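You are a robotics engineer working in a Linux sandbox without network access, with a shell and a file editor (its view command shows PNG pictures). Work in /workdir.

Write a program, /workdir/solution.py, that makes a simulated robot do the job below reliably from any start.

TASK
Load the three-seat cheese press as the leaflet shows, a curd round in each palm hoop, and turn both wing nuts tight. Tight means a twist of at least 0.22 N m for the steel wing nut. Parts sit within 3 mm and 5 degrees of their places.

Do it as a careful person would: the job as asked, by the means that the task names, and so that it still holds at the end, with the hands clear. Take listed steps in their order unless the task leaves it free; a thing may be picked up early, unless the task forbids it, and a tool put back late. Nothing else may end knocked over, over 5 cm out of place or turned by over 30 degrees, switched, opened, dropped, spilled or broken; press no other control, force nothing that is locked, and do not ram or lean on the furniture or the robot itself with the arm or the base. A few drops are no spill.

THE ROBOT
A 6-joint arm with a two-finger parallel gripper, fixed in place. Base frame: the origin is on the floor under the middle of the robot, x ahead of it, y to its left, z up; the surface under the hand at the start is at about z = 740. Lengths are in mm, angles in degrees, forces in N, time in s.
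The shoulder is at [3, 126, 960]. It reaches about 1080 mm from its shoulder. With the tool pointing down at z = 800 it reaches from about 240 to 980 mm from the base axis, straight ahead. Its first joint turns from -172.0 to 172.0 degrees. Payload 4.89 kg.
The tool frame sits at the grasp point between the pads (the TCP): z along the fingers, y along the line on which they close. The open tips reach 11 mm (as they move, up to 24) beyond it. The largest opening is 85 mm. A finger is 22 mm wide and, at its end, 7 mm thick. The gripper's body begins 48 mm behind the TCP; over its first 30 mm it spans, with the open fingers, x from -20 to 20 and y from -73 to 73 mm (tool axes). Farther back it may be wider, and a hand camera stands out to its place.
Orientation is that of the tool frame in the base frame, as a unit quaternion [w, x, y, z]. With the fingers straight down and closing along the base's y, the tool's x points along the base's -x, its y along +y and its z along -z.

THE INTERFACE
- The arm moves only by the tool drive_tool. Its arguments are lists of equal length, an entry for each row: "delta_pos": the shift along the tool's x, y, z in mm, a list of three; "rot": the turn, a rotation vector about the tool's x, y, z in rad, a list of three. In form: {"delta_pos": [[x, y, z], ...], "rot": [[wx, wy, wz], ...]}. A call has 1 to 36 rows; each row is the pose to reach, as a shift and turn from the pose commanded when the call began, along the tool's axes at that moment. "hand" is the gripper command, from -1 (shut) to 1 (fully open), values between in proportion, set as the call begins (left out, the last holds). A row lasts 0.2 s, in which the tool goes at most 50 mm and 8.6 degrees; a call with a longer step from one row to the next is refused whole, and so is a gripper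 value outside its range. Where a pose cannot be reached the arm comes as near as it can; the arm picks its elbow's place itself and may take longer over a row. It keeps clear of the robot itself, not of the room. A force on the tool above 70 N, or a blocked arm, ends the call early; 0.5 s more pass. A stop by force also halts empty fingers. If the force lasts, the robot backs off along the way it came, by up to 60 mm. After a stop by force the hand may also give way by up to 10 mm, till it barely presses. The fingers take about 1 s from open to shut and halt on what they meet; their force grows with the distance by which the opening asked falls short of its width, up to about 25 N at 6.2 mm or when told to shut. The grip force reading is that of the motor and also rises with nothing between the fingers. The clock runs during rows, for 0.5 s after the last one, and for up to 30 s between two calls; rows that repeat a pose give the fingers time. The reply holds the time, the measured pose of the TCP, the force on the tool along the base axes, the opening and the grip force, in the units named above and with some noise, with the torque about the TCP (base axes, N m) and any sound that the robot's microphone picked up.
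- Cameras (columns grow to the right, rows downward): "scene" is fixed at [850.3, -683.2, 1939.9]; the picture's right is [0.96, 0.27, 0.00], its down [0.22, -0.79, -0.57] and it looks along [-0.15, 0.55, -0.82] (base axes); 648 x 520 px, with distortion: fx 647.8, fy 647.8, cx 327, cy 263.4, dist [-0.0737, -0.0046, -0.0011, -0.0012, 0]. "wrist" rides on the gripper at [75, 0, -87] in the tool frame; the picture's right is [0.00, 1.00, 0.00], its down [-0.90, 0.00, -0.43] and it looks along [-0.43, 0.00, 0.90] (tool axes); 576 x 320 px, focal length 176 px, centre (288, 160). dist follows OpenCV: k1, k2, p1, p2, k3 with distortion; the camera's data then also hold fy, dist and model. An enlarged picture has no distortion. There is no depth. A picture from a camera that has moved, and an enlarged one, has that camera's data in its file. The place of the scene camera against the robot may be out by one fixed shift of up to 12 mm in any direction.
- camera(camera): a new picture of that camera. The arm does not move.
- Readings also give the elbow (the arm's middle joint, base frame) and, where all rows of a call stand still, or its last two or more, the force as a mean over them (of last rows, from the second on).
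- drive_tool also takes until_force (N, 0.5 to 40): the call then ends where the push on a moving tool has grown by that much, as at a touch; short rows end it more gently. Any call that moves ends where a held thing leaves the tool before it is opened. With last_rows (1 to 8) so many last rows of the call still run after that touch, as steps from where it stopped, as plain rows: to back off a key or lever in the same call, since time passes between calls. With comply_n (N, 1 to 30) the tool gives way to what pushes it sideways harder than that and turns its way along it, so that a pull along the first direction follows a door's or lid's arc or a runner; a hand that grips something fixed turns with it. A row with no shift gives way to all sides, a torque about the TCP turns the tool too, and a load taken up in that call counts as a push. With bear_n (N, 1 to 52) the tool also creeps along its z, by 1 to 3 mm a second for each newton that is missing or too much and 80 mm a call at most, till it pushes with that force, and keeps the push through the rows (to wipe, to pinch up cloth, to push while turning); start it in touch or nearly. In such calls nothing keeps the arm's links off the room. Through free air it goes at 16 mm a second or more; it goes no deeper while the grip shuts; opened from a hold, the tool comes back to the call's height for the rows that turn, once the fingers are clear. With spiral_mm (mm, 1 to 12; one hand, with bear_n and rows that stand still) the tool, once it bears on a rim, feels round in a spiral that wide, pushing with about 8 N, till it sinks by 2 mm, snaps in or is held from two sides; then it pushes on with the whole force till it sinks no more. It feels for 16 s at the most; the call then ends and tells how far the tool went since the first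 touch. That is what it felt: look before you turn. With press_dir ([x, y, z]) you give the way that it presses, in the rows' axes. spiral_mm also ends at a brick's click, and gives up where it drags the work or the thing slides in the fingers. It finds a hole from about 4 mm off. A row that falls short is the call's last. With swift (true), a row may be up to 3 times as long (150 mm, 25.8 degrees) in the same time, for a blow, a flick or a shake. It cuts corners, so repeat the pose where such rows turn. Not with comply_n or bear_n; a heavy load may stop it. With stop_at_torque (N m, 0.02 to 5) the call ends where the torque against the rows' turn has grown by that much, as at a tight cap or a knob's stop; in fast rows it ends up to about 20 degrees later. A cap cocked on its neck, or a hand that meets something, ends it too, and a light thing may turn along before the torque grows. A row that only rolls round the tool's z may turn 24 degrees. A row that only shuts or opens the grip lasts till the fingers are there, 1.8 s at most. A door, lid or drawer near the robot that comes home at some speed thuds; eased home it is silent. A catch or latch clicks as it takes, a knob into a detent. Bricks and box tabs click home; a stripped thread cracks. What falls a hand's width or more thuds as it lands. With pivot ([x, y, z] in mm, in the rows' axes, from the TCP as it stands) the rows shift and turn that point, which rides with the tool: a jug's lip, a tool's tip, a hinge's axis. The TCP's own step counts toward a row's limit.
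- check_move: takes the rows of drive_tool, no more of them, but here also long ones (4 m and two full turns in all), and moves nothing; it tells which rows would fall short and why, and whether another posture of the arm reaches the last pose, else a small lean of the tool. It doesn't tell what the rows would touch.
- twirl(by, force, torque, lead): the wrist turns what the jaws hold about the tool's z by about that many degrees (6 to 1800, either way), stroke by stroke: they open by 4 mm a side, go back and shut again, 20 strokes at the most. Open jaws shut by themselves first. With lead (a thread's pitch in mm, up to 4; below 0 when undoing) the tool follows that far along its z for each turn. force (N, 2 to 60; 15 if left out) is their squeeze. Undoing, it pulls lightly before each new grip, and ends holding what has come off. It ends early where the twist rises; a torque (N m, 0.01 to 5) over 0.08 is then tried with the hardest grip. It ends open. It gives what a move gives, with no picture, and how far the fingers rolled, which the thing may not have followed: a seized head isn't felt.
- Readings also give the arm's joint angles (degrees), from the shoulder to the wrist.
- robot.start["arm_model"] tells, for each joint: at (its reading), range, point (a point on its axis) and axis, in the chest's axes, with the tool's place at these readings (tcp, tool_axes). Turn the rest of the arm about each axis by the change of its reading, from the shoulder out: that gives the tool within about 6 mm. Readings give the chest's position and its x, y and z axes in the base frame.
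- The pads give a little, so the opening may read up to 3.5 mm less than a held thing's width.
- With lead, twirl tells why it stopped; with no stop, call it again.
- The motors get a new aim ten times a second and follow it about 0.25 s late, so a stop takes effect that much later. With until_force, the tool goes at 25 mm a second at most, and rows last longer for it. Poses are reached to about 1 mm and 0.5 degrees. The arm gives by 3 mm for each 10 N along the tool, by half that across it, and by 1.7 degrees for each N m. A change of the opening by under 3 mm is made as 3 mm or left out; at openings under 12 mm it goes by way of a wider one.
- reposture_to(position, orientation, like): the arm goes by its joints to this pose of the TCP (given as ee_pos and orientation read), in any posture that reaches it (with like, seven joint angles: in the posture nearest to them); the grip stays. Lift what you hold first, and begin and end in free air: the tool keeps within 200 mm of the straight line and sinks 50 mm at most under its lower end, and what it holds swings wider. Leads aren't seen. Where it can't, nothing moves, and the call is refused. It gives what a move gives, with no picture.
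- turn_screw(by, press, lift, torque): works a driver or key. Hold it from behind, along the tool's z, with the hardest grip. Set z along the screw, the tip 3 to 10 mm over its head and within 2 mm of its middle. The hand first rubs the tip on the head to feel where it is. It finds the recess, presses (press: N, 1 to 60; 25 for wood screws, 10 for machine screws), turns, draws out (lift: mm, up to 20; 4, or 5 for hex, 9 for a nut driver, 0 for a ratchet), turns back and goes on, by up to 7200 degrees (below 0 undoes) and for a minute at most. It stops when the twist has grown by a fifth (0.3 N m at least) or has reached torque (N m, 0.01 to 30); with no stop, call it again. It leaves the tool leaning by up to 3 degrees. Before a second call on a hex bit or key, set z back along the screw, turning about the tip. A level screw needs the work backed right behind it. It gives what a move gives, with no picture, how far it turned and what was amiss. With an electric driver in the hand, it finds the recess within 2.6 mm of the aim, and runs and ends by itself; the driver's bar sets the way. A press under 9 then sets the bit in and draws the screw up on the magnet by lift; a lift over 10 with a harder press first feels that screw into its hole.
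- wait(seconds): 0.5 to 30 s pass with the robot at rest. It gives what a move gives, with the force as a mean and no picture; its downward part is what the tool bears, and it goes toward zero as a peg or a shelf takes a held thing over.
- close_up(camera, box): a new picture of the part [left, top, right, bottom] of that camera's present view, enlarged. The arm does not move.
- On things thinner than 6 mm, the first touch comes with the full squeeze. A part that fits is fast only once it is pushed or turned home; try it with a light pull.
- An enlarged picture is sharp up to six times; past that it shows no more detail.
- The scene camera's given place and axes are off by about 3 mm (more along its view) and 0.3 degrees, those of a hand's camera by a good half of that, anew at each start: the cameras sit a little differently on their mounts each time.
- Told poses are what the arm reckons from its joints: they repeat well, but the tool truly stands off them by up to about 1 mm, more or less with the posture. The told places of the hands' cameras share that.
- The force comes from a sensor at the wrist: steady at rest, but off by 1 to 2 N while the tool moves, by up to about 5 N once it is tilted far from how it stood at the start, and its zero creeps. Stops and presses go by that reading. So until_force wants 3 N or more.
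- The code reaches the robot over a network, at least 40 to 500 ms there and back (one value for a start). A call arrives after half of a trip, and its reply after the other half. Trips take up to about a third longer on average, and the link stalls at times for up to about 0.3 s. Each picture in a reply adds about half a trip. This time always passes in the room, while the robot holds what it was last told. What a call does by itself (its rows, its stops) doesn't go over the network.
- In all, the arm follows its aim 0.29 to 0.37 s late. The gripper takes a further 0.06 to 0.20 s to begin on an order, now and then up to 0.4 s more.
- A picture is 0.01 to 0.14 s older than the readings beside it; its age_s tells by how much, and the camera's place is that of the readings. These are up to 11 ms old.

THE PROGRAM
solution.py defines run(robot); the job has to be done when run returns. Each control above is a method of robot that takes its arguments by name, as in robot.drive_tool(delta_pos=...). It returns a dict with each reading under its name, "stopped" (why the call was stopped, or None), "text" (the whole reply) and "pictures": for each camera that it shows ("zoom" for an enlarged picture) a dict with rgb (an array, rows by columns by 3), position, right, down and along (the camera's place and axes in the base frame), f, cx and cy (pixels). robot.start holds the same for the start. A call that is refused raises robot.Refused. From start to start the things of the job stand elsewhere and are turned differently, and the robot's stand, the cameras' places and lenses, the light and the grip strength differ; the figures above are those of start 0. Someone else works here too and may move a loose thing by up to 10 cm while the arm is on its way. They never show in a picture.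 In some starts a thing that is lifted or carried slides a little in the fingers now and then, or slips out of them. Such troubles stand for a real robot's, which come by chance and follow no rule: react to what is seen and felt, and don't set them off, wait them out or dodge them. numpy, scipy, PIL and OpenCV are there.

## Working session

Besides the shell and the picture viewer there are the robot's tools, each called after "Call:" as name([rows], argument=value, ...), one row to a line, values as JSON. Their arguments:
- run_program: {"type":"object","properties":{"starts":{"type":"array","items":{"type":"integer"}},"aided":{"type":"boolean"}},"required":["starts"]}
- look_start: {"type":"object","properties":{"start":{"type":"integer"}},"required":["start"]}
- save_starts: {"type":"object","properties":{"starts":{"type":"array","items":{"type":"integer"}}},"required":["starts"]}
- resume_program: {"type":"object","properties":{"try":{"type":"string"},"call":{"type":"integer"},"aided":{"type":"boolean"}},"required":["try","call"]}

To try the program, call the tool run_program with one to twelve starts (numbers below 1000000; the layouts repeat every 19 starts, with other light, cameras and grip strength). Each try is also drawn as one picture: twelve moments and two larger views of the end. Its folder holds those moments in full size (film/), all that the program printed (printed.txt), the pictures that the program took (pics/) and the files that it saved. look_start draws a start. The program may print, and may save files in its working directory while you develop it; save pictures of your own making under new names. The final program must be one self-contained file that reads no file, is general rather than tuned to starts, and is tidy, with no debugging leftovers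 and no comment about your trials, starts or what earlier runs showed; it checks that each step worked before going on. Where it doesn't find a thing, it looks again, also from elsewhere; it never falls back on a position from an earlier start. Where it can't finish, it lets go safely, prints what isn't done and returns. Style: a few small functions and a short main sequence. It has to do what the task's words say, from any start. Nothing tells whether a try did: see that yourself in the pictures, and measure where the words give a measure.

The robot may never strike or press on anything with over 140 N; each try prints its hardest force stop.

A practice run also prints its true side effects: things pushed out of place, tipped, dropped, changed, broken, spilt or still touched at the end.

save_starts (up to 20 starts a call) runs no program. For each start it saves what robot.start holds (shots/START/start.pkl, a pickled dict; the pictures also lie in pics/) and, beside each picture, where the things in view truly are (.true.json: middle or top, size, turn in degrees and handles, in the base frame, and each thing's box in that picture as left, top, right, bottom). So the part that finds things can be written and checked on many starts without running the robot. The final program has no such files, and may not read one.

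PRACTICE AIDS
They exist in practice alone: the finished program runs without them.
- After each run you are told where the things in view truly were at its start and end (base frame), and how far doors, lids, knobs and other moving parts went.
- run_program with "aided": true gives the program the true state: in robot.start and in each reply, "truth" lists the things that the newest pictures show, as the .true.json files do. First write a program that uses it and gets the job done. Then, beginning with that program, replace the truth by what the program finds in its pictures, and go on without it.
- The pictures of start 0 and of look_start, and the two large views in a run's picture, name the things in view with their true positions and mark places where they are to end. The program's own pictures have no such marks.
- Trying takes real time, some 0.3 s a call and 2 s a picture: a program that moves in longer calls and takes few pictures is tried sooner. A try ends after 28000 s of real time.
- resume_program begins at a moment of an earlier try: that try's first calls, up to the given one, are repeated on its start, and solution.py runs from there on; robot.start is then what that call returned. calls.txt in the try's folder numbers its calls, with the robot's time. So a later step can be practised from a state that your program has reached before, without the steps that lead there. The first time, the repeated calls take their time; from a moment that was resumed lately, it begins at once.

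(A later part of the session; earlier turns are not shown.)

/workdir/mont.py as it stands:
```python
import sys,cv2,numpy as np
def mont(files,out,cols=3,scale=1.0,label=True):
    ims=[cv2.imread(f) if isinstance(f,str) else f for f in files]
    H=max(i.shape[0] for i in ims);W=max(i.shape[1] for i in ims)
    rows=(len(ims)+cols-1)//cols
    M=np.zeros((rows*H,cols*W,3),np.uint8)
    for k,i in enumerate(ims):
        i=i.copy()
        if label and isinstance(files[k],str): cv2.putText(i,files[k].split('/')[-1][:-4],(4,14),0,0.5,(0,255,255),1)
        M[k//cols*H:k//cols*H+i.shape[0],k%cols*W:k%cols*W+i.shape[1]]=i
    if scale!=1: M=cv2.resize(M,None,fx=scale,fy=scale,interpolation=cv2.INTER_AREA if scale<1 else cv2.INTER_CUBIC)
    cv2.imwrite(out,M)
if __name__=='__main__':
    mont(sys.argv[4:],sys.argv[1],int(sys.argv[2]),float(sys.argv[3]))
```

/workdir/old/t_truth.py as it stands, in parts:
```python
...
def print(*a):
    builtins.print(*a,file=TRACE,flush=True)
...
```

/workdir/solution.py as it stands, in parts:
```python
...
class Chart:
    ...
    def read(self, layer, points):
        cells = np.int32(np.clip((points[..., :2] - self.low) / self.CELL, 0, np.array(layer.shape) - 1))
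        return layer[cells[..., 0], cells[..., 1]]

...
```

Call:
run_program(starts=[332,333,334,335,336,337,338,339,340,341,342,343])

```text
start 332: the program ran to its end; ended at 1119 s after 462 calls; force stops 0; side effects: none; picture: runs/052_start332/film.png
truly, at the start (base frame, mm): three-seat press bed middle [629.0, 30.0, 805.0], turned 37.0 degrees; plaited palm hoop middle [520.0, 147.0, 762.0], turned -114.0 degrees; fresh curd round middle [433.0, 365.0, 762.0], turned -89.0 degrees; beech follower middle [888.0, 91.0, 758.0], turned 169.0 degrees; plaited palm hoop middle [1034.0, 25.0, 762.0], turned 157.0 degrees; fresh curd round middle [417.0, 195.0, 755.0], turned 96.0 degrees; beech follower middle [1040.0, -110.0, 758.0], turned 26.0 degrees; plaited palm hoop middle [790.0, -209.0, 762.0], turned -26.0 degrees; fresh curd round middle [439.0, 480.0, 755.0], turned -44.0 degrees; beech follower middle [816.0, 32.0, 758.0], turned -57.0 degrees; dark press beam middle [761.0, 293.0, 750.0], turned -37.0 degrees; brass collar middle [666.0, 564.0, 746.0], turned -41.0 degrees; brass collar middle [275.0, 342.0, 746.0], turned -116.0 degrees; steel wing nut middle [594.0, 493.0, 747.0], turned 69.0 degrees; steel wing nut middle [374.0, 265.0, 747.0], turned 156.0 degrees
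truly, at the end (base frame, mm): three-seat press bed middle [629.0, 30.0, 805.0], turned 37.0 degrees; plaited palm hoop middle [564.0, -18.0, 783.0], turned -77.0 degrees; beech follower middle [629.0, 31.0, 809.0], turned -154.0 degrees; plaited palm hoop middle [694.0, 79.0, 783.0], turned -153.0 degrees; beech follower middle [693.0, 79.0, 809.0], turned 66.0 degrees; plaited palm hoop middle [629.0, 31.0, 783.0], turned 25.0 degrees; beech follower middle [565.0, -17.0, 809.0], turned -5.0 degrees; dark press beam middle [629.0, 31.0, 837.0], turned 37.0 degrees; brass collar middle [733.0, 108.0, 853.0], turned -34.0 degrees; brass collar middle [524.0, -48.0, 853.0], turned 55.0 degrees; steel wing nut middle [733.0, 108.0, 871.0], turned 166.0 degrees; steel wing nut middle [525.0, -48.0, 872.0], turned -49.0 degrees
Trying again: a part has slipped
A nut is tight at 0.49 N m.
A nut is tight at 0.46 N m.
The press is loaded and both nuts are tight.

start 333: the program ran to its end; ended at 1036 s after 475 calls; force stops 0; side effects: none; picture: runs/052_start333/film.png
truly, at the start (base frame, mm): three-seat press bed middle [456.0, 153.0, 805.0], turned -130.0 degrees; plaited palm hoop middle [957.0, 122.0, 762.0], turned -115.0 degrees; fresh curd round middle [259.0, 282.0, 755.0], turned 78.0 degrees; beech follower middle [687.0, -69.0, 758.0], turned -76.0 degrees; plaited palm hoop middle [859.0, -220.0, 762.0], turned -28.0 degrees; fresh curd round middle [401.0, 284.0, 762.0], turned -67.0 degrees; beech follower middle [615.0, 56.0, 758.0], turned -118.0 degrees; plaited palm hoop middle [1016.0, 4.0, 762.0], turned -67.0 degrees; fresh curd round middle [227.0, 458.0, 755.0], turned 136.0 degrees; beech follower middle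 [882.0, -69.0, 758.0], turned 129.0 degrees; dark press beam middle [730.0, 174.0, 750.0], turned -50.0 degrees; brass collar middle [702.0, 296.0, 746.0], turned -62.0 degrees; brass collar middle [526.0, 381.0, 746.0], turned 11.0 degrees; steel wing nut middle [428.0, 533.0, 747.0], turned 21.0 degrees; steel wing nut middle [486.0, 433.0, 747.0], turned 125.0 degrees
truly, at the end (base frame, mm): three-seat press bed middle [455.0, 153.0, 805.0], turned -130.0 degrees; plaited palm hoop middle [454.0, 154.0, 783.0], turned -66.0 degrees; beech follower middle [455.0, 154.0, 809.0], turned -11.0 degrees; plaited palm hoop middle [403.0, 93.0, 783.0], turned 37.0 degrees; beech follower middle [402.0, 92.0, 809.0], turned -68.0 degrees; plaited palm hoop middle [506.0, 215.0, 783.0], turned -13.0 degrees; beech follower middle [506.0, 214.0, 809.0], turned -167.0 degrees; dark press beam middle [454.0, 154.0, 837.0], turned -130.0 degrees; brass collar middle [538.0, 253.0, 853.0], turned -28.0 degrees; brass collar middle [371.0, 54.0, 853.0], turned 60.0 degrees; steel wing nut middle [371.0, 54.0, 872.0], turned -86.0 degrees; steel wing nut middle [539.0, 253.0, 871.0], turned 17.0 degrees
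Trying again: a hoop is no longer where it was
A nut is tight at 0.46 N m.
A nut is tight at 0.47 N m.
The press is loaded and both nuts are tight.

start 334: the program ran to its end; ended at 1190 s after 519 calls; force stops 0; side effects: none; picture: runs/052_start334/film.png
truly, at the start (base frame, mm): three-seat press bed middle [574.0, 90.0, 805.0], turned -179.0 degrees; plaited palm hoop middle [902.0, 94.0, 762.0], turned 21.0 degrees; fresh curd round middle [590.0, 509.0, 755.0], turned 84.0 degrees; beech follower middle [991.0, 212.0, 758.0], turned -103.0 degrees; plaited palm hoop middle [845.0, -169.0, 762.0], turned -23.0 degrees; fresh curd round middle [320.0, 624.0, 755.0], turned 145.0 degrees; beech follower middle [781.0, -44.0, 758.0], turned -101.0 degrees; plaited palm hoop middle [1059.0, 92.0, 762.0], turned 83.0 degrees; fresh curd round middle [370.0, 198.0, 755.0], turned 154.0 degrees; beech follower middle [912.0, -86.0, 758.0], turned 126.0 degrees; dark press beam middle [732.0, 250.0, 750.0], turned -47.0 degrees; brass collar middle [329.0, 376.0, 746.0], turned 160.0 degrees; brass collar middle [486.0, 557.0, 746.0], turned -67.0 degrees; steel wing nut middle [438.0, 596.0, 747.0], turned 88.0 degrees; steel wing nut middle [253.0, 451.0, 747.0], turned -15.0 degrees; white draining board middle [414.0, 414.0, 745.0], turned -45.0 degrees
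truly, at the end (base frame, mm): three-seat press bed middle [574.0, 90.0, 805.0], turned -179.0 degrees; plaited palm hoop middle [495.0, 88.0, 783.0], turned 22.0 degrees; beech follower middle [655.0, 92.0, 809.0], turned -86.0 degrees; plaited palm hoop middle [575.0, 90.0, 783.0], turned -6.0 degrees; beech follower middle [495.0, 88.0, 809.0], turned -82.0 degrees; plaited palm hoop middle [654.0, 93.0, 783.0], turned 110.0 degrees; beech follower middle [575.0, 90.0, 809.0], turned 142.0 degrees; dark press beam middle [575.0, 90.0, 837.0], turned 1.0 degrees; brass collar middle [445.0, 87.0, 853.0], turned 133.0 degrees; brass collar middle [705.0, 93.0, 853.0], turned -130.0 degrees; steel wing nut middle [444.0, 88.0, 871.0], turned 89.0 degrees; steel wing nut middle [704.0, 93.0, 871.0], turned 124.0 degrees
Trying again: a part has slipped
Trying again: a part has slipped
A nut is tight at 0.85 N m.
A nut is tight at 0.70 N m.
The press is loaded and both nuts are tight.

start 335: the program ran to its end; ended at 1065 s after 490 calls; force stops 0; side effects: none; picture: runs/052_start335/film.png
truly, at the start (base frame, mm): three-seat press bed middle [493.0, 169.0, 805.0], turned 134.0 degrees; plaited palm hoop middle [681.0, 182.0, 762.0], turned -49.0 degrees; fresh curd round middle [228.0, 557.0, 755.0], turned 12.0 degrees; beech follower middle [699.0, -217.0, 758.0], turned -91.0 degrees; plaited palm hoop middle [923.0, -160.0, 762.0], turned 128.0 degrees; fresh curd round middle [376.0, 581.0, 755.0], turned 109.0 degrees; beech follower middle [837.0, 172.0, 758.0], turned 8.0 degrees; plaited palm hoop middle [947.0, -13.0, 762.0], turned 127.0 degrees; fresh curd round middle [216.0, 269.0, 755.0], turned 36.0 degrees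; beech follower middle [710.0, 56.0, 758.0], turned -60.0 degrees; dark press beam middle [552.0, 440.0, 750.0], turned -47.0 degrees; brass collar middle [669.0, 282.0, 746.0], turned 111.0 degrees; brass collar middle [507.0, 386.0, 746.0], turned -53.0 degrees; steel wing nut middle [592.0, 252.0, 747.0], turned -161.0 degrees; steel wing nut middle [411.0, 480.0, 747.0], turned 151.0 degrees; white draining board middle [343.0, 414.0, 745.0], turned -45.0 degrees
truly, at the end (base frame, mm): three-seat press bed middle [493.0, 171.0, 805.0], turned 134.0 degrees; plaited palm hoop middle [549.0, 113.0, 783.0], turned -106.0 degrees; beech follower middle [437.0, 229.0, 809.0], turned -106.0 degrees; plaited palm hoop middle [494.0, 172.0, 783.0], turned 115.0 degrees; beech follower middle [493.0, 171.0, 809.0], turned -38.0 degrees; plaited palm hoop middle [438.0, 228.0, 783.0], turned 110.0 degrees; beech follower middle [549.0, 114.0, 809.0], turned -91.0 degrees; dark press beam middle [493.0, 171.0, 837.0], turned -46.0 degrees; brass collar middle [583.0, 77.0, 853.0], turned 50.0 degrees; brass collar middle [403.0, 264.0, 853.0], turned -129.0 degrees; steel wing nut middle [583.0, 77.0, 871.0], turned -64.0 degrees; steel wing nut middle [403.0, 265.0, 871.0], turned 15.0 degrees; white draining board middle [343.0, 414.0, 745.0], turned -45.0 degrees
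Trying again: a hoop is no longer where it was
A nut is tight at 0.84 N m.
A nut is tight at 0.59 N m.
The press is loaded and both nuts are tight.

start 336: the program ran to its end; ended at 1083 s after 445 calls; force stops 0; side effects: none; picture: runs/052_start336/film.png
truly, at the start (base frame, mm): three-seat press bed middle [414.0, -222.0, 805.0], turned 2.0 degrees; plaited palm hoop middle [542.0, -460.0, 762.0], turned -16.0 degrees; fresh curd round middle [389.0, 72.0, 755.0], turned -178.0 degrees; beech follower middle [434.0, -642.0, 758.0], turned 157.0 degrees; plaited palm hoop middle [411.0, -399.0, 762.0], turned -54.0 degrees; fresh curd round middle [670.0, -49.0, 755.0], turned 73.0 degrees; beech follower middle [635.0, -585.0, 758.0], turned -7.0 degrees; plaited palm hoop middle [676.0, -322.0, 762.0], turned -179.0 degrees; fresh curd round middle [559.0, 61.0, 765.0], turned 2.0 degrees; beech follower middle [696.0, -498.0, 758.0], turned 146.0 degrees; dark press beam middle [602.0, -170.0, 750.0], turned -89.0 degrees; brass collar middle [712.0, 123.0, 746.0], turned -96.0 degrees; brass collar middle [547.0, -101.0, 746.0], turned 90.0 degrees; steel wing nut middle [666.0, 258.0, 747.0], turned 17.0 degrees; steel wing nut middle [610.0, 184.0, 747.0], turned 13.0 degrees
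truly, at the end (base frame, mm): three-seat press bed middle [414.0, -222.0, 805.0], turned 2.0 degrees; plaited palm hoop middle [413.0, -221.0, 783.0], turned 31.0 degrees; beech follower middle [414.0, -221.0, 809.0], turned -140.0 degrees; plaited palm hoop middle [333.0, -225.0, 783.0], turned 5.0 degrees; beech follower middle [493.0, -219.0, 809.0], turned 40.0 degrees; plaited palm hoop middle [493.0, -219.0, 783.0], turned -146.0 degrees; beech follower middle [334.0, -225.0, 809.0], turned -168.0 degrees; dark press beam middle [414.0, -221.0, 837.0], turned -178.0 degrees; brass collar middle [544.0, -216.0, 853.0], turned -94.0 degrees; brass collar middle [283.0, -226.0, 853.0], turned 122.0 degrees; steel wing nut middle [284.0, -227.0, 872.0], turned 102.0 degrees; steel wing nut middle [544.0, -216.0, 871.0], turned 114.0 degrees
A nut is tight at 0.49 N m.
A nut is tight at 0.48 N m.
The press is loaded and both nuts are tight.

start 337: the program ran to its end; ended at 1206 s after 453 calls; force stops 0; side effects: none; picture: runs/052_start337/film.png
truly, at the start (base frame, mm): three-seat press bed middle [647.0, 148.0, 805.0], turned -45.0 degrees; plaited palm hoop middle [480.0, 84.0, 762.0], turned -120.0 degrees; fresh curd round middle [639.0, 478.0, 755.0], turned 113.0 degrees; beech follower middle [550.0, 9.0, 758.0], turned 0.0 degrees; plaited palm hoop middle [972.0, 63.0, 762.0], turned 112.0 degrees; fresh curd round middle [405.0, 556.0, 755.0], turned 124.0 degrees; beech follower middle [799.0, -172.0, 758.0], turned 15.0 degrees; plaited palm hoop middle [1020.0, -110.0, 762.0], turned 50.0 degrees; fresh curd round middle [304.0, 465.0, 755.0], turned 57.0 degrees; beech follower middle [612.0, -93.0, 758.0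], turned -146.0 degrees; dark press beam middle [726.0, 209.0, 750.0], turned -49.0 degrees; brass collar middle [593.0, 411.0, 746.0], turned -160.0 degrees; brass collar middle [519.0, 477.0, 746.0], turned -125.0 degrees; steel wing nut middle [690.0, 365.0, 747.0], turned -52.0 degrees; steel wing nut middle [389.0, 253.0, 747.0], turned 174.0 degrees; white draining board middle [414.0, 343.0, 745.0], turned -45.0 degrees
truly, at the end (base frame, mm): three-seat press bed middle [649.0, 149.0, 805.0], turned -45.0 degrees; plaited palm hoop middle [705.0, 92.0, 783.0], turned -165.0 degrees; beech follower middle [705.0, 92.0, 809.0], turned -31.0 degrees; plaited palm hoop middle [649.0, 149.0, 783.0], turned 66.0 degrees; beech follower middle [593.0, 206.0, 809.0], turned 0.0 degrees; plaited palm hoop middle [593.0, 206.0, 783.0], turned 37.0 degrees; beech follower middle [648.0, 148.0, 809.0], turned -162.0 degrees; dark press beam middle [649.0, 150.0, 837.0], turned -45.0 degrees; brass collar middle [740.0, 56.0, 853.0], turned 140.0 degrees; brass collar middle [558.0, 242.0, 853.0], turned 160.0 degrees; steel wing nut middle [740.0, 56.0, 871.0], turned -151.0 degrees; steel wing nut middle [558.0, 241.0, 871.0], turned -83.0 degrees; press leaflet middle [904.0, 354.0, 873.0], turned -47.0 degrees
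A nut is tight at 0.83 N m.
A nut is tight at 0.66 N m.
The press is loaded and both nuts are tight.

start 338: the program ran to its end; ended at 1382 s after 559 calls; force stops 0; side effects: none; picture: runs/052_start338/film.png
truly, at the start (base frame, mm): three-seat press bed middle [558.0, 299.0, 805.0], turned -44.0 degrees; plaited palm hoop middle [701.0, -89.0, 762.0], turned 124.0 degrees; fresh curd round middle [355.0, 432.0, 765.0], turned 65.0 degrees; beech follower middle [773.0, 179.0, 758.0], turned -128.0 degrees; plaited palm hoop middle [567.0, 112.0, 762.0], turned 81.0 degrees; fresh curd round middle [348.0, 721.0, 755.0], turned -170.0 degrees; beech follower middle [827.0, 120.0, 758.0], turned -58.0 degrees; plaited palm hoop middle [631.0, 20.0, 762.0], turned 42.0 degrees; fresh curd round middle [431.0, 213.0, 755.0], turned 26.0 degrees; beech follower middle [965.0, 260.0, 758.0], turned 138.0 degrees; dark press beam middle [628.0, 363.0, 750.0], turned -46.0 degrees; brass collar middle [469.0, 646.0, 746.0], turned -15.0 degrees; brass collar middle [615.0, 480.0, 746.0], turned 18.0 degrees; steel wing nut middle [523.0, 527.0, 747.0], turned 69.0 degrees; steel wing nut middle [378.0, 278.0, 747.0], turned 65.0 degrees; white draining board middle [294.0, 484.0, 745.0], turned -48.0 degrees
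truly, at the end (base frame, mm): three-seat press bed middle [558.0, 300.0, 805.0], turned -44.0 degrees; plaited palm hoop middle [500.0, 355.0, 783.0], turned 110.0 degrees; beech follower middle [617.0, 245.0, 809.0], turned -176.0 degrees; plaited palm hoop middle [616.0, 245.0, 783.0], turned 38.0 degrees; beech follower middle [559.0, 300.0, 809.0], turned -102.0 degrees; plaited palm hoop middle [558.0, 301.0, 783.0], turned 13.0 degrees; beech follower middle [501.0, 355.0, 809.0], turned 80.0 degrees; dark press beam middle [559.0, 301.0, 837.0], turned -44.0 degrees; brass collar middle [465.0, 390.0, 853.0], turned -107.0 degrees; brass collar middle [652.0, 210.0, 853.0], turned -56.0 degrees; steel wing nut middle [465.0, 390.0, 871.0], turned -93.0 degrees; steel wing nut middle [652.0, 210.0, 871.0], turned 43.0 degrees; press leaflet middle [817.0, 515.0, 873.0], turned -37.0 degrees
Trying again: a part has slipped
Trying again: the fingers missed a nut
Trying again: a part has slipped
A nut is tight at 0.54 N m.
A nut is tight at 0.49 N m.
The press is loaded and both nuts are tight.

start 339: the program ran to its end; ended at 1277 s after 532 calls; force stops 0; side effects: none; picture: runs/052_start339/film.png
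truly, at the start (base frame, mm): three-seat press bed middle [368.0, -383.0, 805.0], turned 0.0 degrees; plaited palm hoop middle [499.0, -211.0, 762.0], turned 177.0 degrees; fresh curd round middle [363.0, -214.0, 755.0], turned 166.0 degrees; beech follower middle [554.0, -509.0, 758.0], turned 152.0 degrees; plaited palm hoop middle [443.0, -581.0, 762.0], turned -158.0 degrees; fresh curd round middle [594.0, 95.0, 755.0], turned -38.0 degrees; beech follower middle [418.0, -724.0, 758.0], turned 158.0 degrees; plaited palm hoop middle [571.0, -775.0, 762.0], turned -120.0 degrees; fresh curd round middle [656.0, -84.0, 755.0], turned 149.0 degrees; beech follower middle [695.0, -707.0, 758.0], turned -110.0 degrees; dark press beam middle [605.0, -300.0, 750.0], turned -90.0 degrees; brass collar middle [726.0, -36.0, 746.0], turned 119.0 degrees; brass collar middle [469.0, 153.0, 746.0], turned -175.0 degrees; steel wing nut middle [663.0, -199.0, 747.0], turned -122.0 degrees; steel wing nut middle [291.0, -37.0, 747.0], turned -146.0 degrees; white draining board middle [485.0, 0.0, 745.0], turned -90.0 degrees
truly, at the end (base frame, mm): three-seat press bed middle [367.0, -382.0, 805.0], turned 0.0 degrees; plaited palm hoop middle [288.0, -381.0, 783.0], turned -139.0 degrees; beech follower middle [288.0, -381.0, 809.0], turned -53.0 degrees; plaited palm hoop middle [367.0, -383.0, 783.0], turned -99.0 degrees; beech follower middle [367.0, -382.0, 809.0], turned -127.0 degrees; plaited palm hoop middle [447.0, -382.0, 783.0], turned -61.0 degrees; beech follower middle [447.0, -382.0, 809.0], turned 0.0 degrees; dark press beam middle [368.0, -382.0, 837.0], turned 0.0 degrees; brass collar middle [238.0, -382.0, 853.0], turned 134.0 degrees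; brass collar middle [497.0, -382.0, 853.0], turned 5.0 degrees; steel wing nut middle [237.0, -382.0, 871.0], turned -116.0 degrees; steel wing nut middle [497.0, -383.0, 871.0], turned -60.0 degrees; press leaflet middle [867.0, -298.0, 873.0], turned -80.0 degrees
Trying again: a part has slipped
Trying again: a part has slipped
Trying again: a part has slipped
Trying again: the fingers missed a nut
A nut is tight at 0.47 N m.
A nut is tight at 0.59 N m.
The press is loaded and both nuts are tight.

start 340: the program ran to its end; ended at 1171 s after 453 calls; force stops 0; side effects: none; picture: runs/052_start340/film.png
truly, at the start (base frame, mm): three-seat press bed middle [503.0, -201.0, 805.0], turned -96.0 degrees; plaited palm hoop middle [539.0, -413.0, 762.0], turned -97.0 degrees; fresh curd round middle [387.0, 128.0, 755.0], turned 97.0 degrees; beech follower middle [307.0, -341.0, 758.0], turned 59.0 degrees; plaited palm hoop middle [655.0, -537.0, 762.0], turned -93.0 degrees; fresh curd round middle [603.0, 0.0, 755.0], turned 91.0 degrees; beech follower middle [256.0, -468.0, 758.0], turned 167.0 degrees; plaited palm hoop middle [447.0, -549.0, 762.0], turned -29.0 degrees; fresh curd round middle [437.0, 291.0, 755.0], turned -136.0 degrees; beech follower middle [349.0, -195.0, 758.0], turned 17.0 degrees; dark press beam middle [653.0, -239.0, 750.0], turned 100.0 degrees; brass collar middle [603.0, 73.0, 746.0], turned 2.0 degrees; brass collar middle [618.0, 130.0, 746.0], turned 135.0 degrees; steel wing nut middle [694.0, 45.0, 747.0], turned -98.0 degrees; steel wing nut middle [653.0, 226.0, 747.0], turned -39.0 degrees; white draining board middle [485.0, 100.0, 745.0], turned -90.0 degrees
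truly, at the end (base frame, mm): three-seat press bed middle [504.0, -200.0, 805.0], turned -95.0 degrees; plaited palm hoop middle [497.0, -280.0, 783.0], turned -161.0 degrees; beech follower middle [504.0, -200.0, 809.0], turned 39.0 degrees; plaited palm hoop middle [511.0, -121.0, 783.0], turned -126.0 degrees; beech follower middle [511.0, -121.0, 809.0], turned 161.0 degrees; plaited palm hoop middle [504.0, -200.0, 783.0], turned -47.0 degrees; beech follower middle [496.0, -280.0, 809.0], turned -18.0 degrees; dark press beam middle [503.0, -201.0, 837.0], turned 85.0 degrees; brass collar middle [492.0, -330.0, 853.0], turned -78.0 degrees; brass collar middle [515.0, -71.0, 853.0], turned 40.0 degrees; steel wing nut middle [492.0, -330.0, 872.0], turned -93.0 degrees; steel wing nut middle [516.0, -71.0, 871.0], turned -35.0 degrees; press leaflet middle [858.0, -274.0, 873.0], turned -81.0 degrees
A nut is tight at 0.47 N m.
A nut is tight at 0.55 N m.
The press is loaded and both nuts are tight.

start 341: the program ran to its end; ended at 1226 s after 541 calls; force stops 0; side effects: none; picture: runs/052_start341/film.png
truly, at the start (base frame, mm): three-seat press bed middle [250.0, 437.0, 805.0], turned 19.0 degrees; plaited palm hoop middle [348.0, 697.0, 762.0], turned -14.0 degrees; fresh curd round middle [-6.0, 324.0, 755.0], turned -152.0 degrees; beech follower middle [520.0, 517.0, 758.0], turned -1.0 degrees; plaited palm hoop middle [598.0, 650.0, 762.0], turned 2.0 degrees; fresh curd round middle [2.0, 579.0, 755.0], turned 119.0 degrees; beech follower middle [498.0, 642.0, 758.0], turned 124.0 degrees; plaited palm hoop middle [564.0, 343.0, 762.0], turned -142.0 degrees; fresh curd round middle [-228.0, 671.0, 755.0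], turned -99.0 degrees; beech follower middle [614.0, 524.0, 758.0], turned 169.0 degrees; dark press beam middle [224.0, 602.0, 750.0], turned 1.0 degrees; brass collar middle [-244.0, 473.0, 746.0], turned -102.0 degrees; brass collar middle [57.0, 695.0, 746.0], turned -117.0 degrees; steel wing nut middle [-96.0, 296.0, 747.0], turned -22.0 degrees; steel wing nut middle [-109.0, 617.0, 747.0], turned 12.0 degrees
truly, at the end (base frame, mm): three-seat press bed middle [251.0, 436.0, 805.0], turned 19.0 degrees; plaited palm hoop middle [175.0, 410.0, 783.0], turned -55.0 degrees; beech follower middle [175.0, 411.0, 809.0], turned -12.0 degrees; plaited palm hoop middle [327.0, 462.0, 783.0], turned -10.0 degrees; beech follower middle [250.0, 437.0, 809.0], turned 98.0 degrees; plaited palm hoop middle [250.0, 436.0, 783.0], turned -165.0 degrees; beech follower middle [326.0, 462.0, 809.0], turned 157.0 degrees; dark press beam middle [250.0, 437.0, 837.0], turned 19.0 degrees; brass collar middle [373.0, 479.0, 852.0], turned -114.0 degrees; brass collar middle [128.0, 393.0, 853.0], turned 154.0 degrees; steel wing nut middle [373.0, 479.0, 871.0], turned 11.0 degrees; steel wing nut middle [128.0, 394.0, 871.0], turned -42.0 degrees; white draining board middle [-100.0, 485.0, 745.0], turned 0.0 degrees
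Trying again: a part has slipped
Trying again: a part has slipped
A nut is tight at 0.82 N m.
A nut is tight at 0.62 N m.
The press is loaded and both nuts are tight.

start 342: the program ran to its end; ended at 1171 s after 526 calls; force stops 0; side effects: none; picture: runs/052_start342/film.png
truly, at the start (base frame, mm): three-seat press bed middle [564.0, 65.0, 805.0], turned -155.0 degrees; plaited palm hoop middle [720.0, 293.0, 762.0], turned 138.0 degrees; fresh curd round middle [264.0, 280.0, 755.0], turned 142.0 degrees; beech follower middle [912.0, -205.0, 758.0], turned 68.0 degrees; plaited palm hoop middle [853.0, 167.0, 762.0], turned -34.0 degrees; fresh curd round middle [535.0, 536.0, 755.0], turned -145.0 degrees; beech follower middle [827.0, -118.0, 758.0], turned 99.0 degrees; plaited palm hoop middle [775.0, 50.0, 762.0], turned 120.0 degrees; fresh curd round middle [405.0, 143.0, 755.0], turned 108.0 degrees; beech follower middle [972.0, -44.0, 758.0], turned -36.0 degrees; dark press beam middle [669.0, 253.0, 750.0], turned -45.0 degrees; brass collar middle [541.0, 286.0, 746.0], turned -31.0 degrees; brass collar middle [517.0, 220.0, 746.0], turned 95.0 degrees; steel wing nut middle [209.0, 465.0, 747.0], turned 142.0 degrees; steel wing nut middle [498.0, 417.0, 747.0], turned -166.0 degrees
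truly, at the end (base frame, mm): three-seat press bed middle [564.0, 66.0, 805.0], turned -154.0 degrees; plaited palm hoop middle [565.0, 65.0, 783.0], turned 149.0 degrees; beech follower middle [564.0, 65.0, 809.0], turned 108.0 degrees; plaited palm hoop middle [636.0, 101.0, 783.0], turned -19.0 degrees; beech follower middle [493.0, 30.0, 809.0], turned 140.0 degrees; plaited palm hoop middle [493.0, 31.0, 783.0], turned 145.0 degrees; beech follower middle [636.0, 100.0, 809.0], turned 20.0 degrees; dark press beam middle [564.0, 65.0, 837.0], turned 26.0 degrees; brass collar middle [681.0, 122.0, 853.0], turned -20.0 degrees; brass collar middle [447.0, 9.0, 853.0], turned 105.0 degrees; steel wing nut middle [682.0, 122.0, 871.0], turned 135.0 degrees; steel wing nut middle [447.0, 10.0, 871.0], turned 148.0 degrees
Trying again: a part has slipped
Trying again: a part has slipped
Trying again: a part has slipped
Trying again: a part has slipped
A nut is tight at 0.49 N m.
A nut is tight at 0.52 N m.
The press is loaded and both nuts are tight.

start 343: the program ran to its end; ended at 1310 s after 555 calls; force stops 0; side effects: none; picture: runs/052_start343/film.png
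truly, at the start (base frame, mm): three-seat press bed middle [568.0, 294.0, 805.0], turned -49.0 degrees; plaited palm hoop middle [688.0, 51.0, 762.0], turned -93.0 degrees; fresh curd round middle [428.0, 668.0, 755.0], turned -20.0 degrees; beech follower middle [909.0, -88.0, 758.0], turned 126.0 degrees; plaited palm hoop middle [956.0, 100.0, 762.0], turned 16.0 degrees; fresh curd round middle [243.0, 544.0, 761.0], turned -54.0 degrees; beech follower middle [785.0, 267.0, 758.0], turned 53.0 degrees; plaited palm hoop middle [615.0, -23.0, 762.0], turned 13.0 degrees; fresh curd round middle [525.0, 606.0, 755.0], turned -17.0 degrees; beech follower middle [870.0, 220.0, 758.0], turned -159.0 degrees; dark press beam middle [651.0, 430.0, 750.0], turned 127.0 degrees; brass collar middle [407.0, 591.0, 746.0], turned 177.0 degrees; brass collar middle [167.0, 409.0, 746.0], turned -120.0 degrees; steel wing nut middle [306.0, 665.0, 747.0], turned 103.0 degrees; steel wing nut middle [391.0, 300.0, 747.0], turned 18.0 degrees; white draining board middle [351.0, 480.0, 745.0], turned -48.0 degrees
truly, at the end (base frame, mm): three-seat press bed middle [568.0, 294.0, 805.0], turned -49.0 degrees; plaited palm hoop middle [620.0, 234.0, 783.0], turned -142.0 degrees; beech follower middle [515.0, 355.0, 809.0], turned -87.0 degrees; plaited palm hoop middle [515.0, 355.0, 783.0], turned -33.0 degrees; beech follower middle [621.0, 234.0, 809.0], turned 5.0 degrees; plaited palm hoop middle [568.0, 293.0, 783.0], turned -9.0 degrees; beech follower middle [568.0, 294.0, 809.0], turned 153.0 degrees; dark press beam middle [568.0, 295.0, 837.0], turned 131.0 degrees; brass collar middle [653.0, 196.0, 853.0], turned 80.0 degrees; brass collar middle [483.0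, 393.0, 853.0], turned -50.0 degrees; steel wing nut middle [482.0, 392.0, 871.0], turned -74.0 degrees; steel wing nut middle [653.0, 196.0, 871.0], turned -140.0 degrees; white draining board middle [351.0, 480.0, 745.0], turned -48.0 degrees
Trying again: a part has slipped
Trying again: a part has slipped
Trying again: a part has slipped
Trying again: a part has slipped
Trying again: a part has slipped
A nut is tight at 0.63 N m.
A nut is tight at 0.47 N m.
The press is loaded and both nuts are tight.
```

```bash
cd /workdir && md5sum solution.py old/final_v14.py && cat lastpics.py | head -12 && python lastpics.py 052 && ls runs/052_start332 runs/052_start332/film && cat runs/052_start*/printed.txt | sort | uniq -c | sort -rn | grep -v 'tight at'; grep -l slipped runs/052_start*/printed.txt | wc -l; grep -ih 'thud\|crack' runs/052_start*/calls.txt | head
```

```text
0ed44dd6389c9529df17296a9750c8cf  solution.py
0ed44dd6389c9529df17296a9750c8cf  old/final_v14.py
import sys,glob,cv2
from mont import mont
ims=[]
for d in sorted(glob.glob('runs/'+sys.argv[1]+'_start*')):
    fs=sorted(glob.glob(d+'/pics/*_zoom.png'))
    for f in fs[-2:]:
        im=cv2.imread(f); cv2.putText(im,d[-3:]+' '+f.split('/')[-1][:3],(4,30),0,1.0,(0,255,255),2); ims.append(im)
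mont(ims,'tmp/m.png',6,0.5)
runs/052_start332:
calls.txt
film
film.png
pics
printed.txt
solution.py

runs/052_start332/film:
00_0s.png
01_42s.png
02_95s.png
03_126s.png
04_185s.png
05_265s.png
06_377s.png
07_524s.png
08_728s.png
09_857s.png
10_1000s.png
11_1119s.png
     19 Trying again: a part has slipped
     12 The press is loaded and both nuts are tight.
      2 Trying again: the fingers missed a nut
      2 Trying again: a hoop is no longer where it was
7
```

View /workdir/runs/052_start343/film.png

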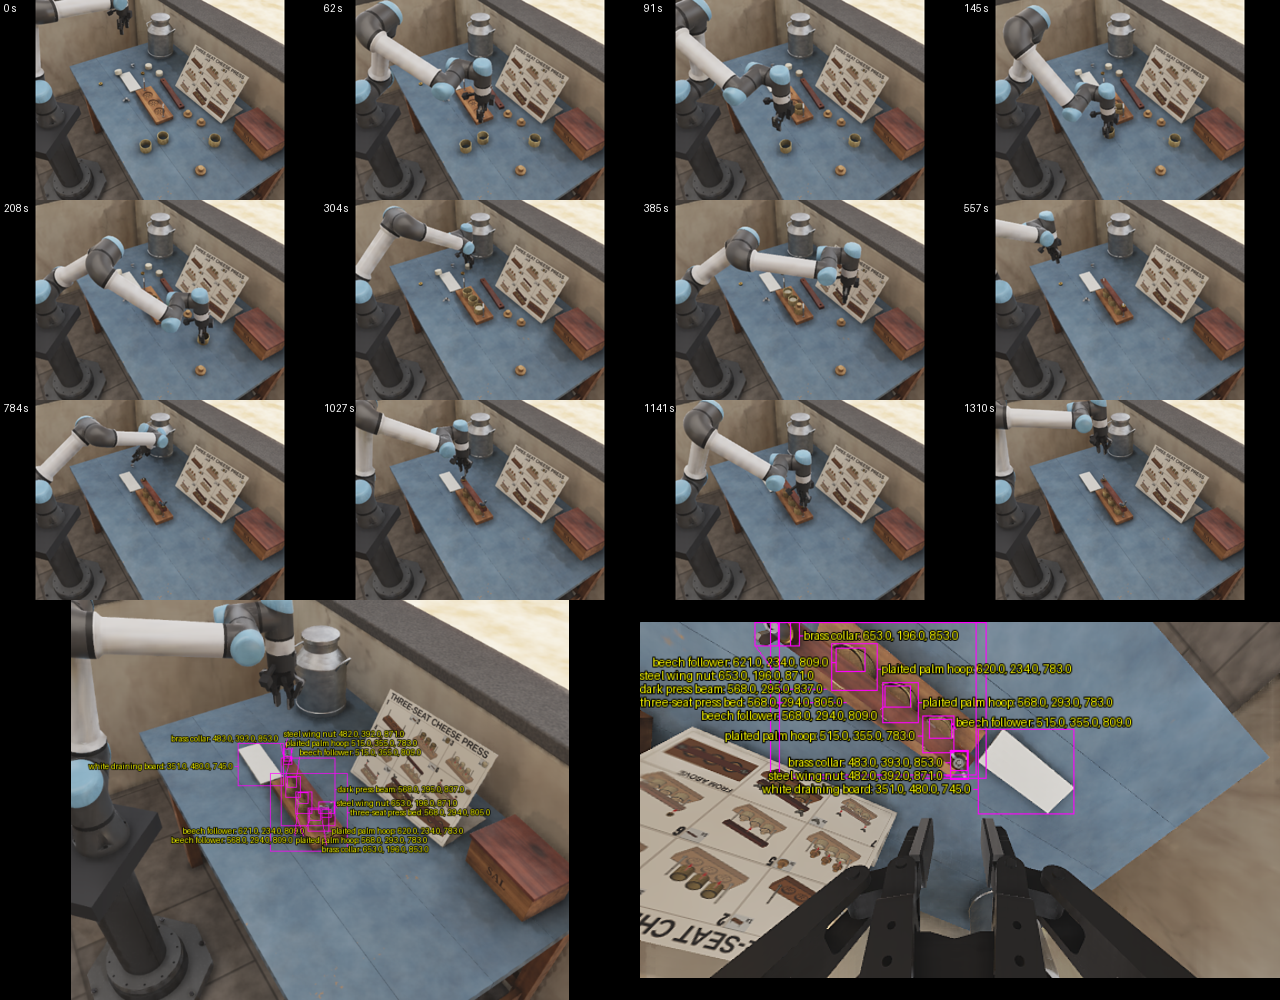

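```bash
cd /workdir && md5sum solution.py old/final_v14.py && python3 -c "import ast;ast.parse(open('solution.py').read());print('parses')" && wc -l solution.py && grep -nE "open\(|truth|pickle|imwrite|\.save\(" solution.py; ls runs | tail -14; for d in runs/052_*; do echo "== $d"; cat $d/printed.txt; done
```

```text
0ed44dd6389c9529df17296a9750c8cf  solution.py
0ed44dd6389c9529df17296a9750c8cf  old/final_v14.py
parses
1617 solution.py
051_start324
051_start329
052_start332
052_start333
052_start334
052_start335
052_start336
052_start337
052_start338
052_start339
052_start340
052_start341
052_start342
052_start343
== runs/052_start332
Trying again: a part has slipped
A nut is tight at 0.49 N m.
A nut is tight at 0.46 N m.
The press is loaded and both nuts are tight.
== runs/052_start333
Trying again: a hoop is no longer where it was
A nut is tight at 0.46 N m.
A nut is tight at 0.47 N m.
The press is loaded and both nuts are tight.
== runs/052_start334
Trying again: a part has slipped
Trying again: a part has slipped
A nut is tight at 0.85 N m.
A nut is tight at 0.70 N m.
The press is loaded and both nuts are tight.
== runs/052_start335
Trying again: a hoop is no longer where it was
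A nut is tight at 0.84 N m.
A nut is tight at 0.59 N m.
The press is loaded and both nuts are tight.
== runs/052_start336
A nut is tight at 0.49 N m.
A nut is tight at 0.48 N m.
The press is loaded and both nuts are tight.
== runs/052_start337
A nut is tight at 0.83 N m.
A nut is tight at 0.66 N m.
The press is loaded and both nuts are tight.
== runs/052_start338
Trying again: a part has slipped
Trying again: the fingers missed a nut
Trying again: a part has slipped
A nut is tight at 0.54 N m.
A nut is tight at 0.49 N m.
The press is loaded and both nuts are tight.
== runs/052_start339
Trying again: a part has slipped
Trying again: a part has slipped
Trying again: a part has slipped
Trying again: the fingers missed a nut
A nut is tight at 0.47 N m.
A nut is tight at 0.59 N m.
The press is loaded and both nuts are tight.
== runs/052_start340
A nut is tight at 0.47 N m.
A nut is tight at 0.55 N m.
The press is loaded and both nuts are tight.
== runs/052_start341
Trying again: a part has slipped
Trying again: a part has slipped
A nut is tight at 0.82 N m.
A nut is tight at 0.62 N m.
The press is loaded and both nuts are tight.
== runs/052_start342
Trying again: a part has slipped
Trying again: a part has slipped
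Trying again: a part has slipped
Trying again: a part has slipped
A nut is tight at 0.49 N m.
A nut is tight at 0.52 N m.
The press is loaded and both nuts are tight.
== runs/052_start343
Trying again: a part has slipped
Trying again: a part has slipped
Trying again: a part has slipped
Trying again: a part has slipped
Trying again: a part has slipped
A nut is tight at 0.63 N m.
A nut is tight at 0.47 N m.
The press is loaded and both nuts are tight.
```

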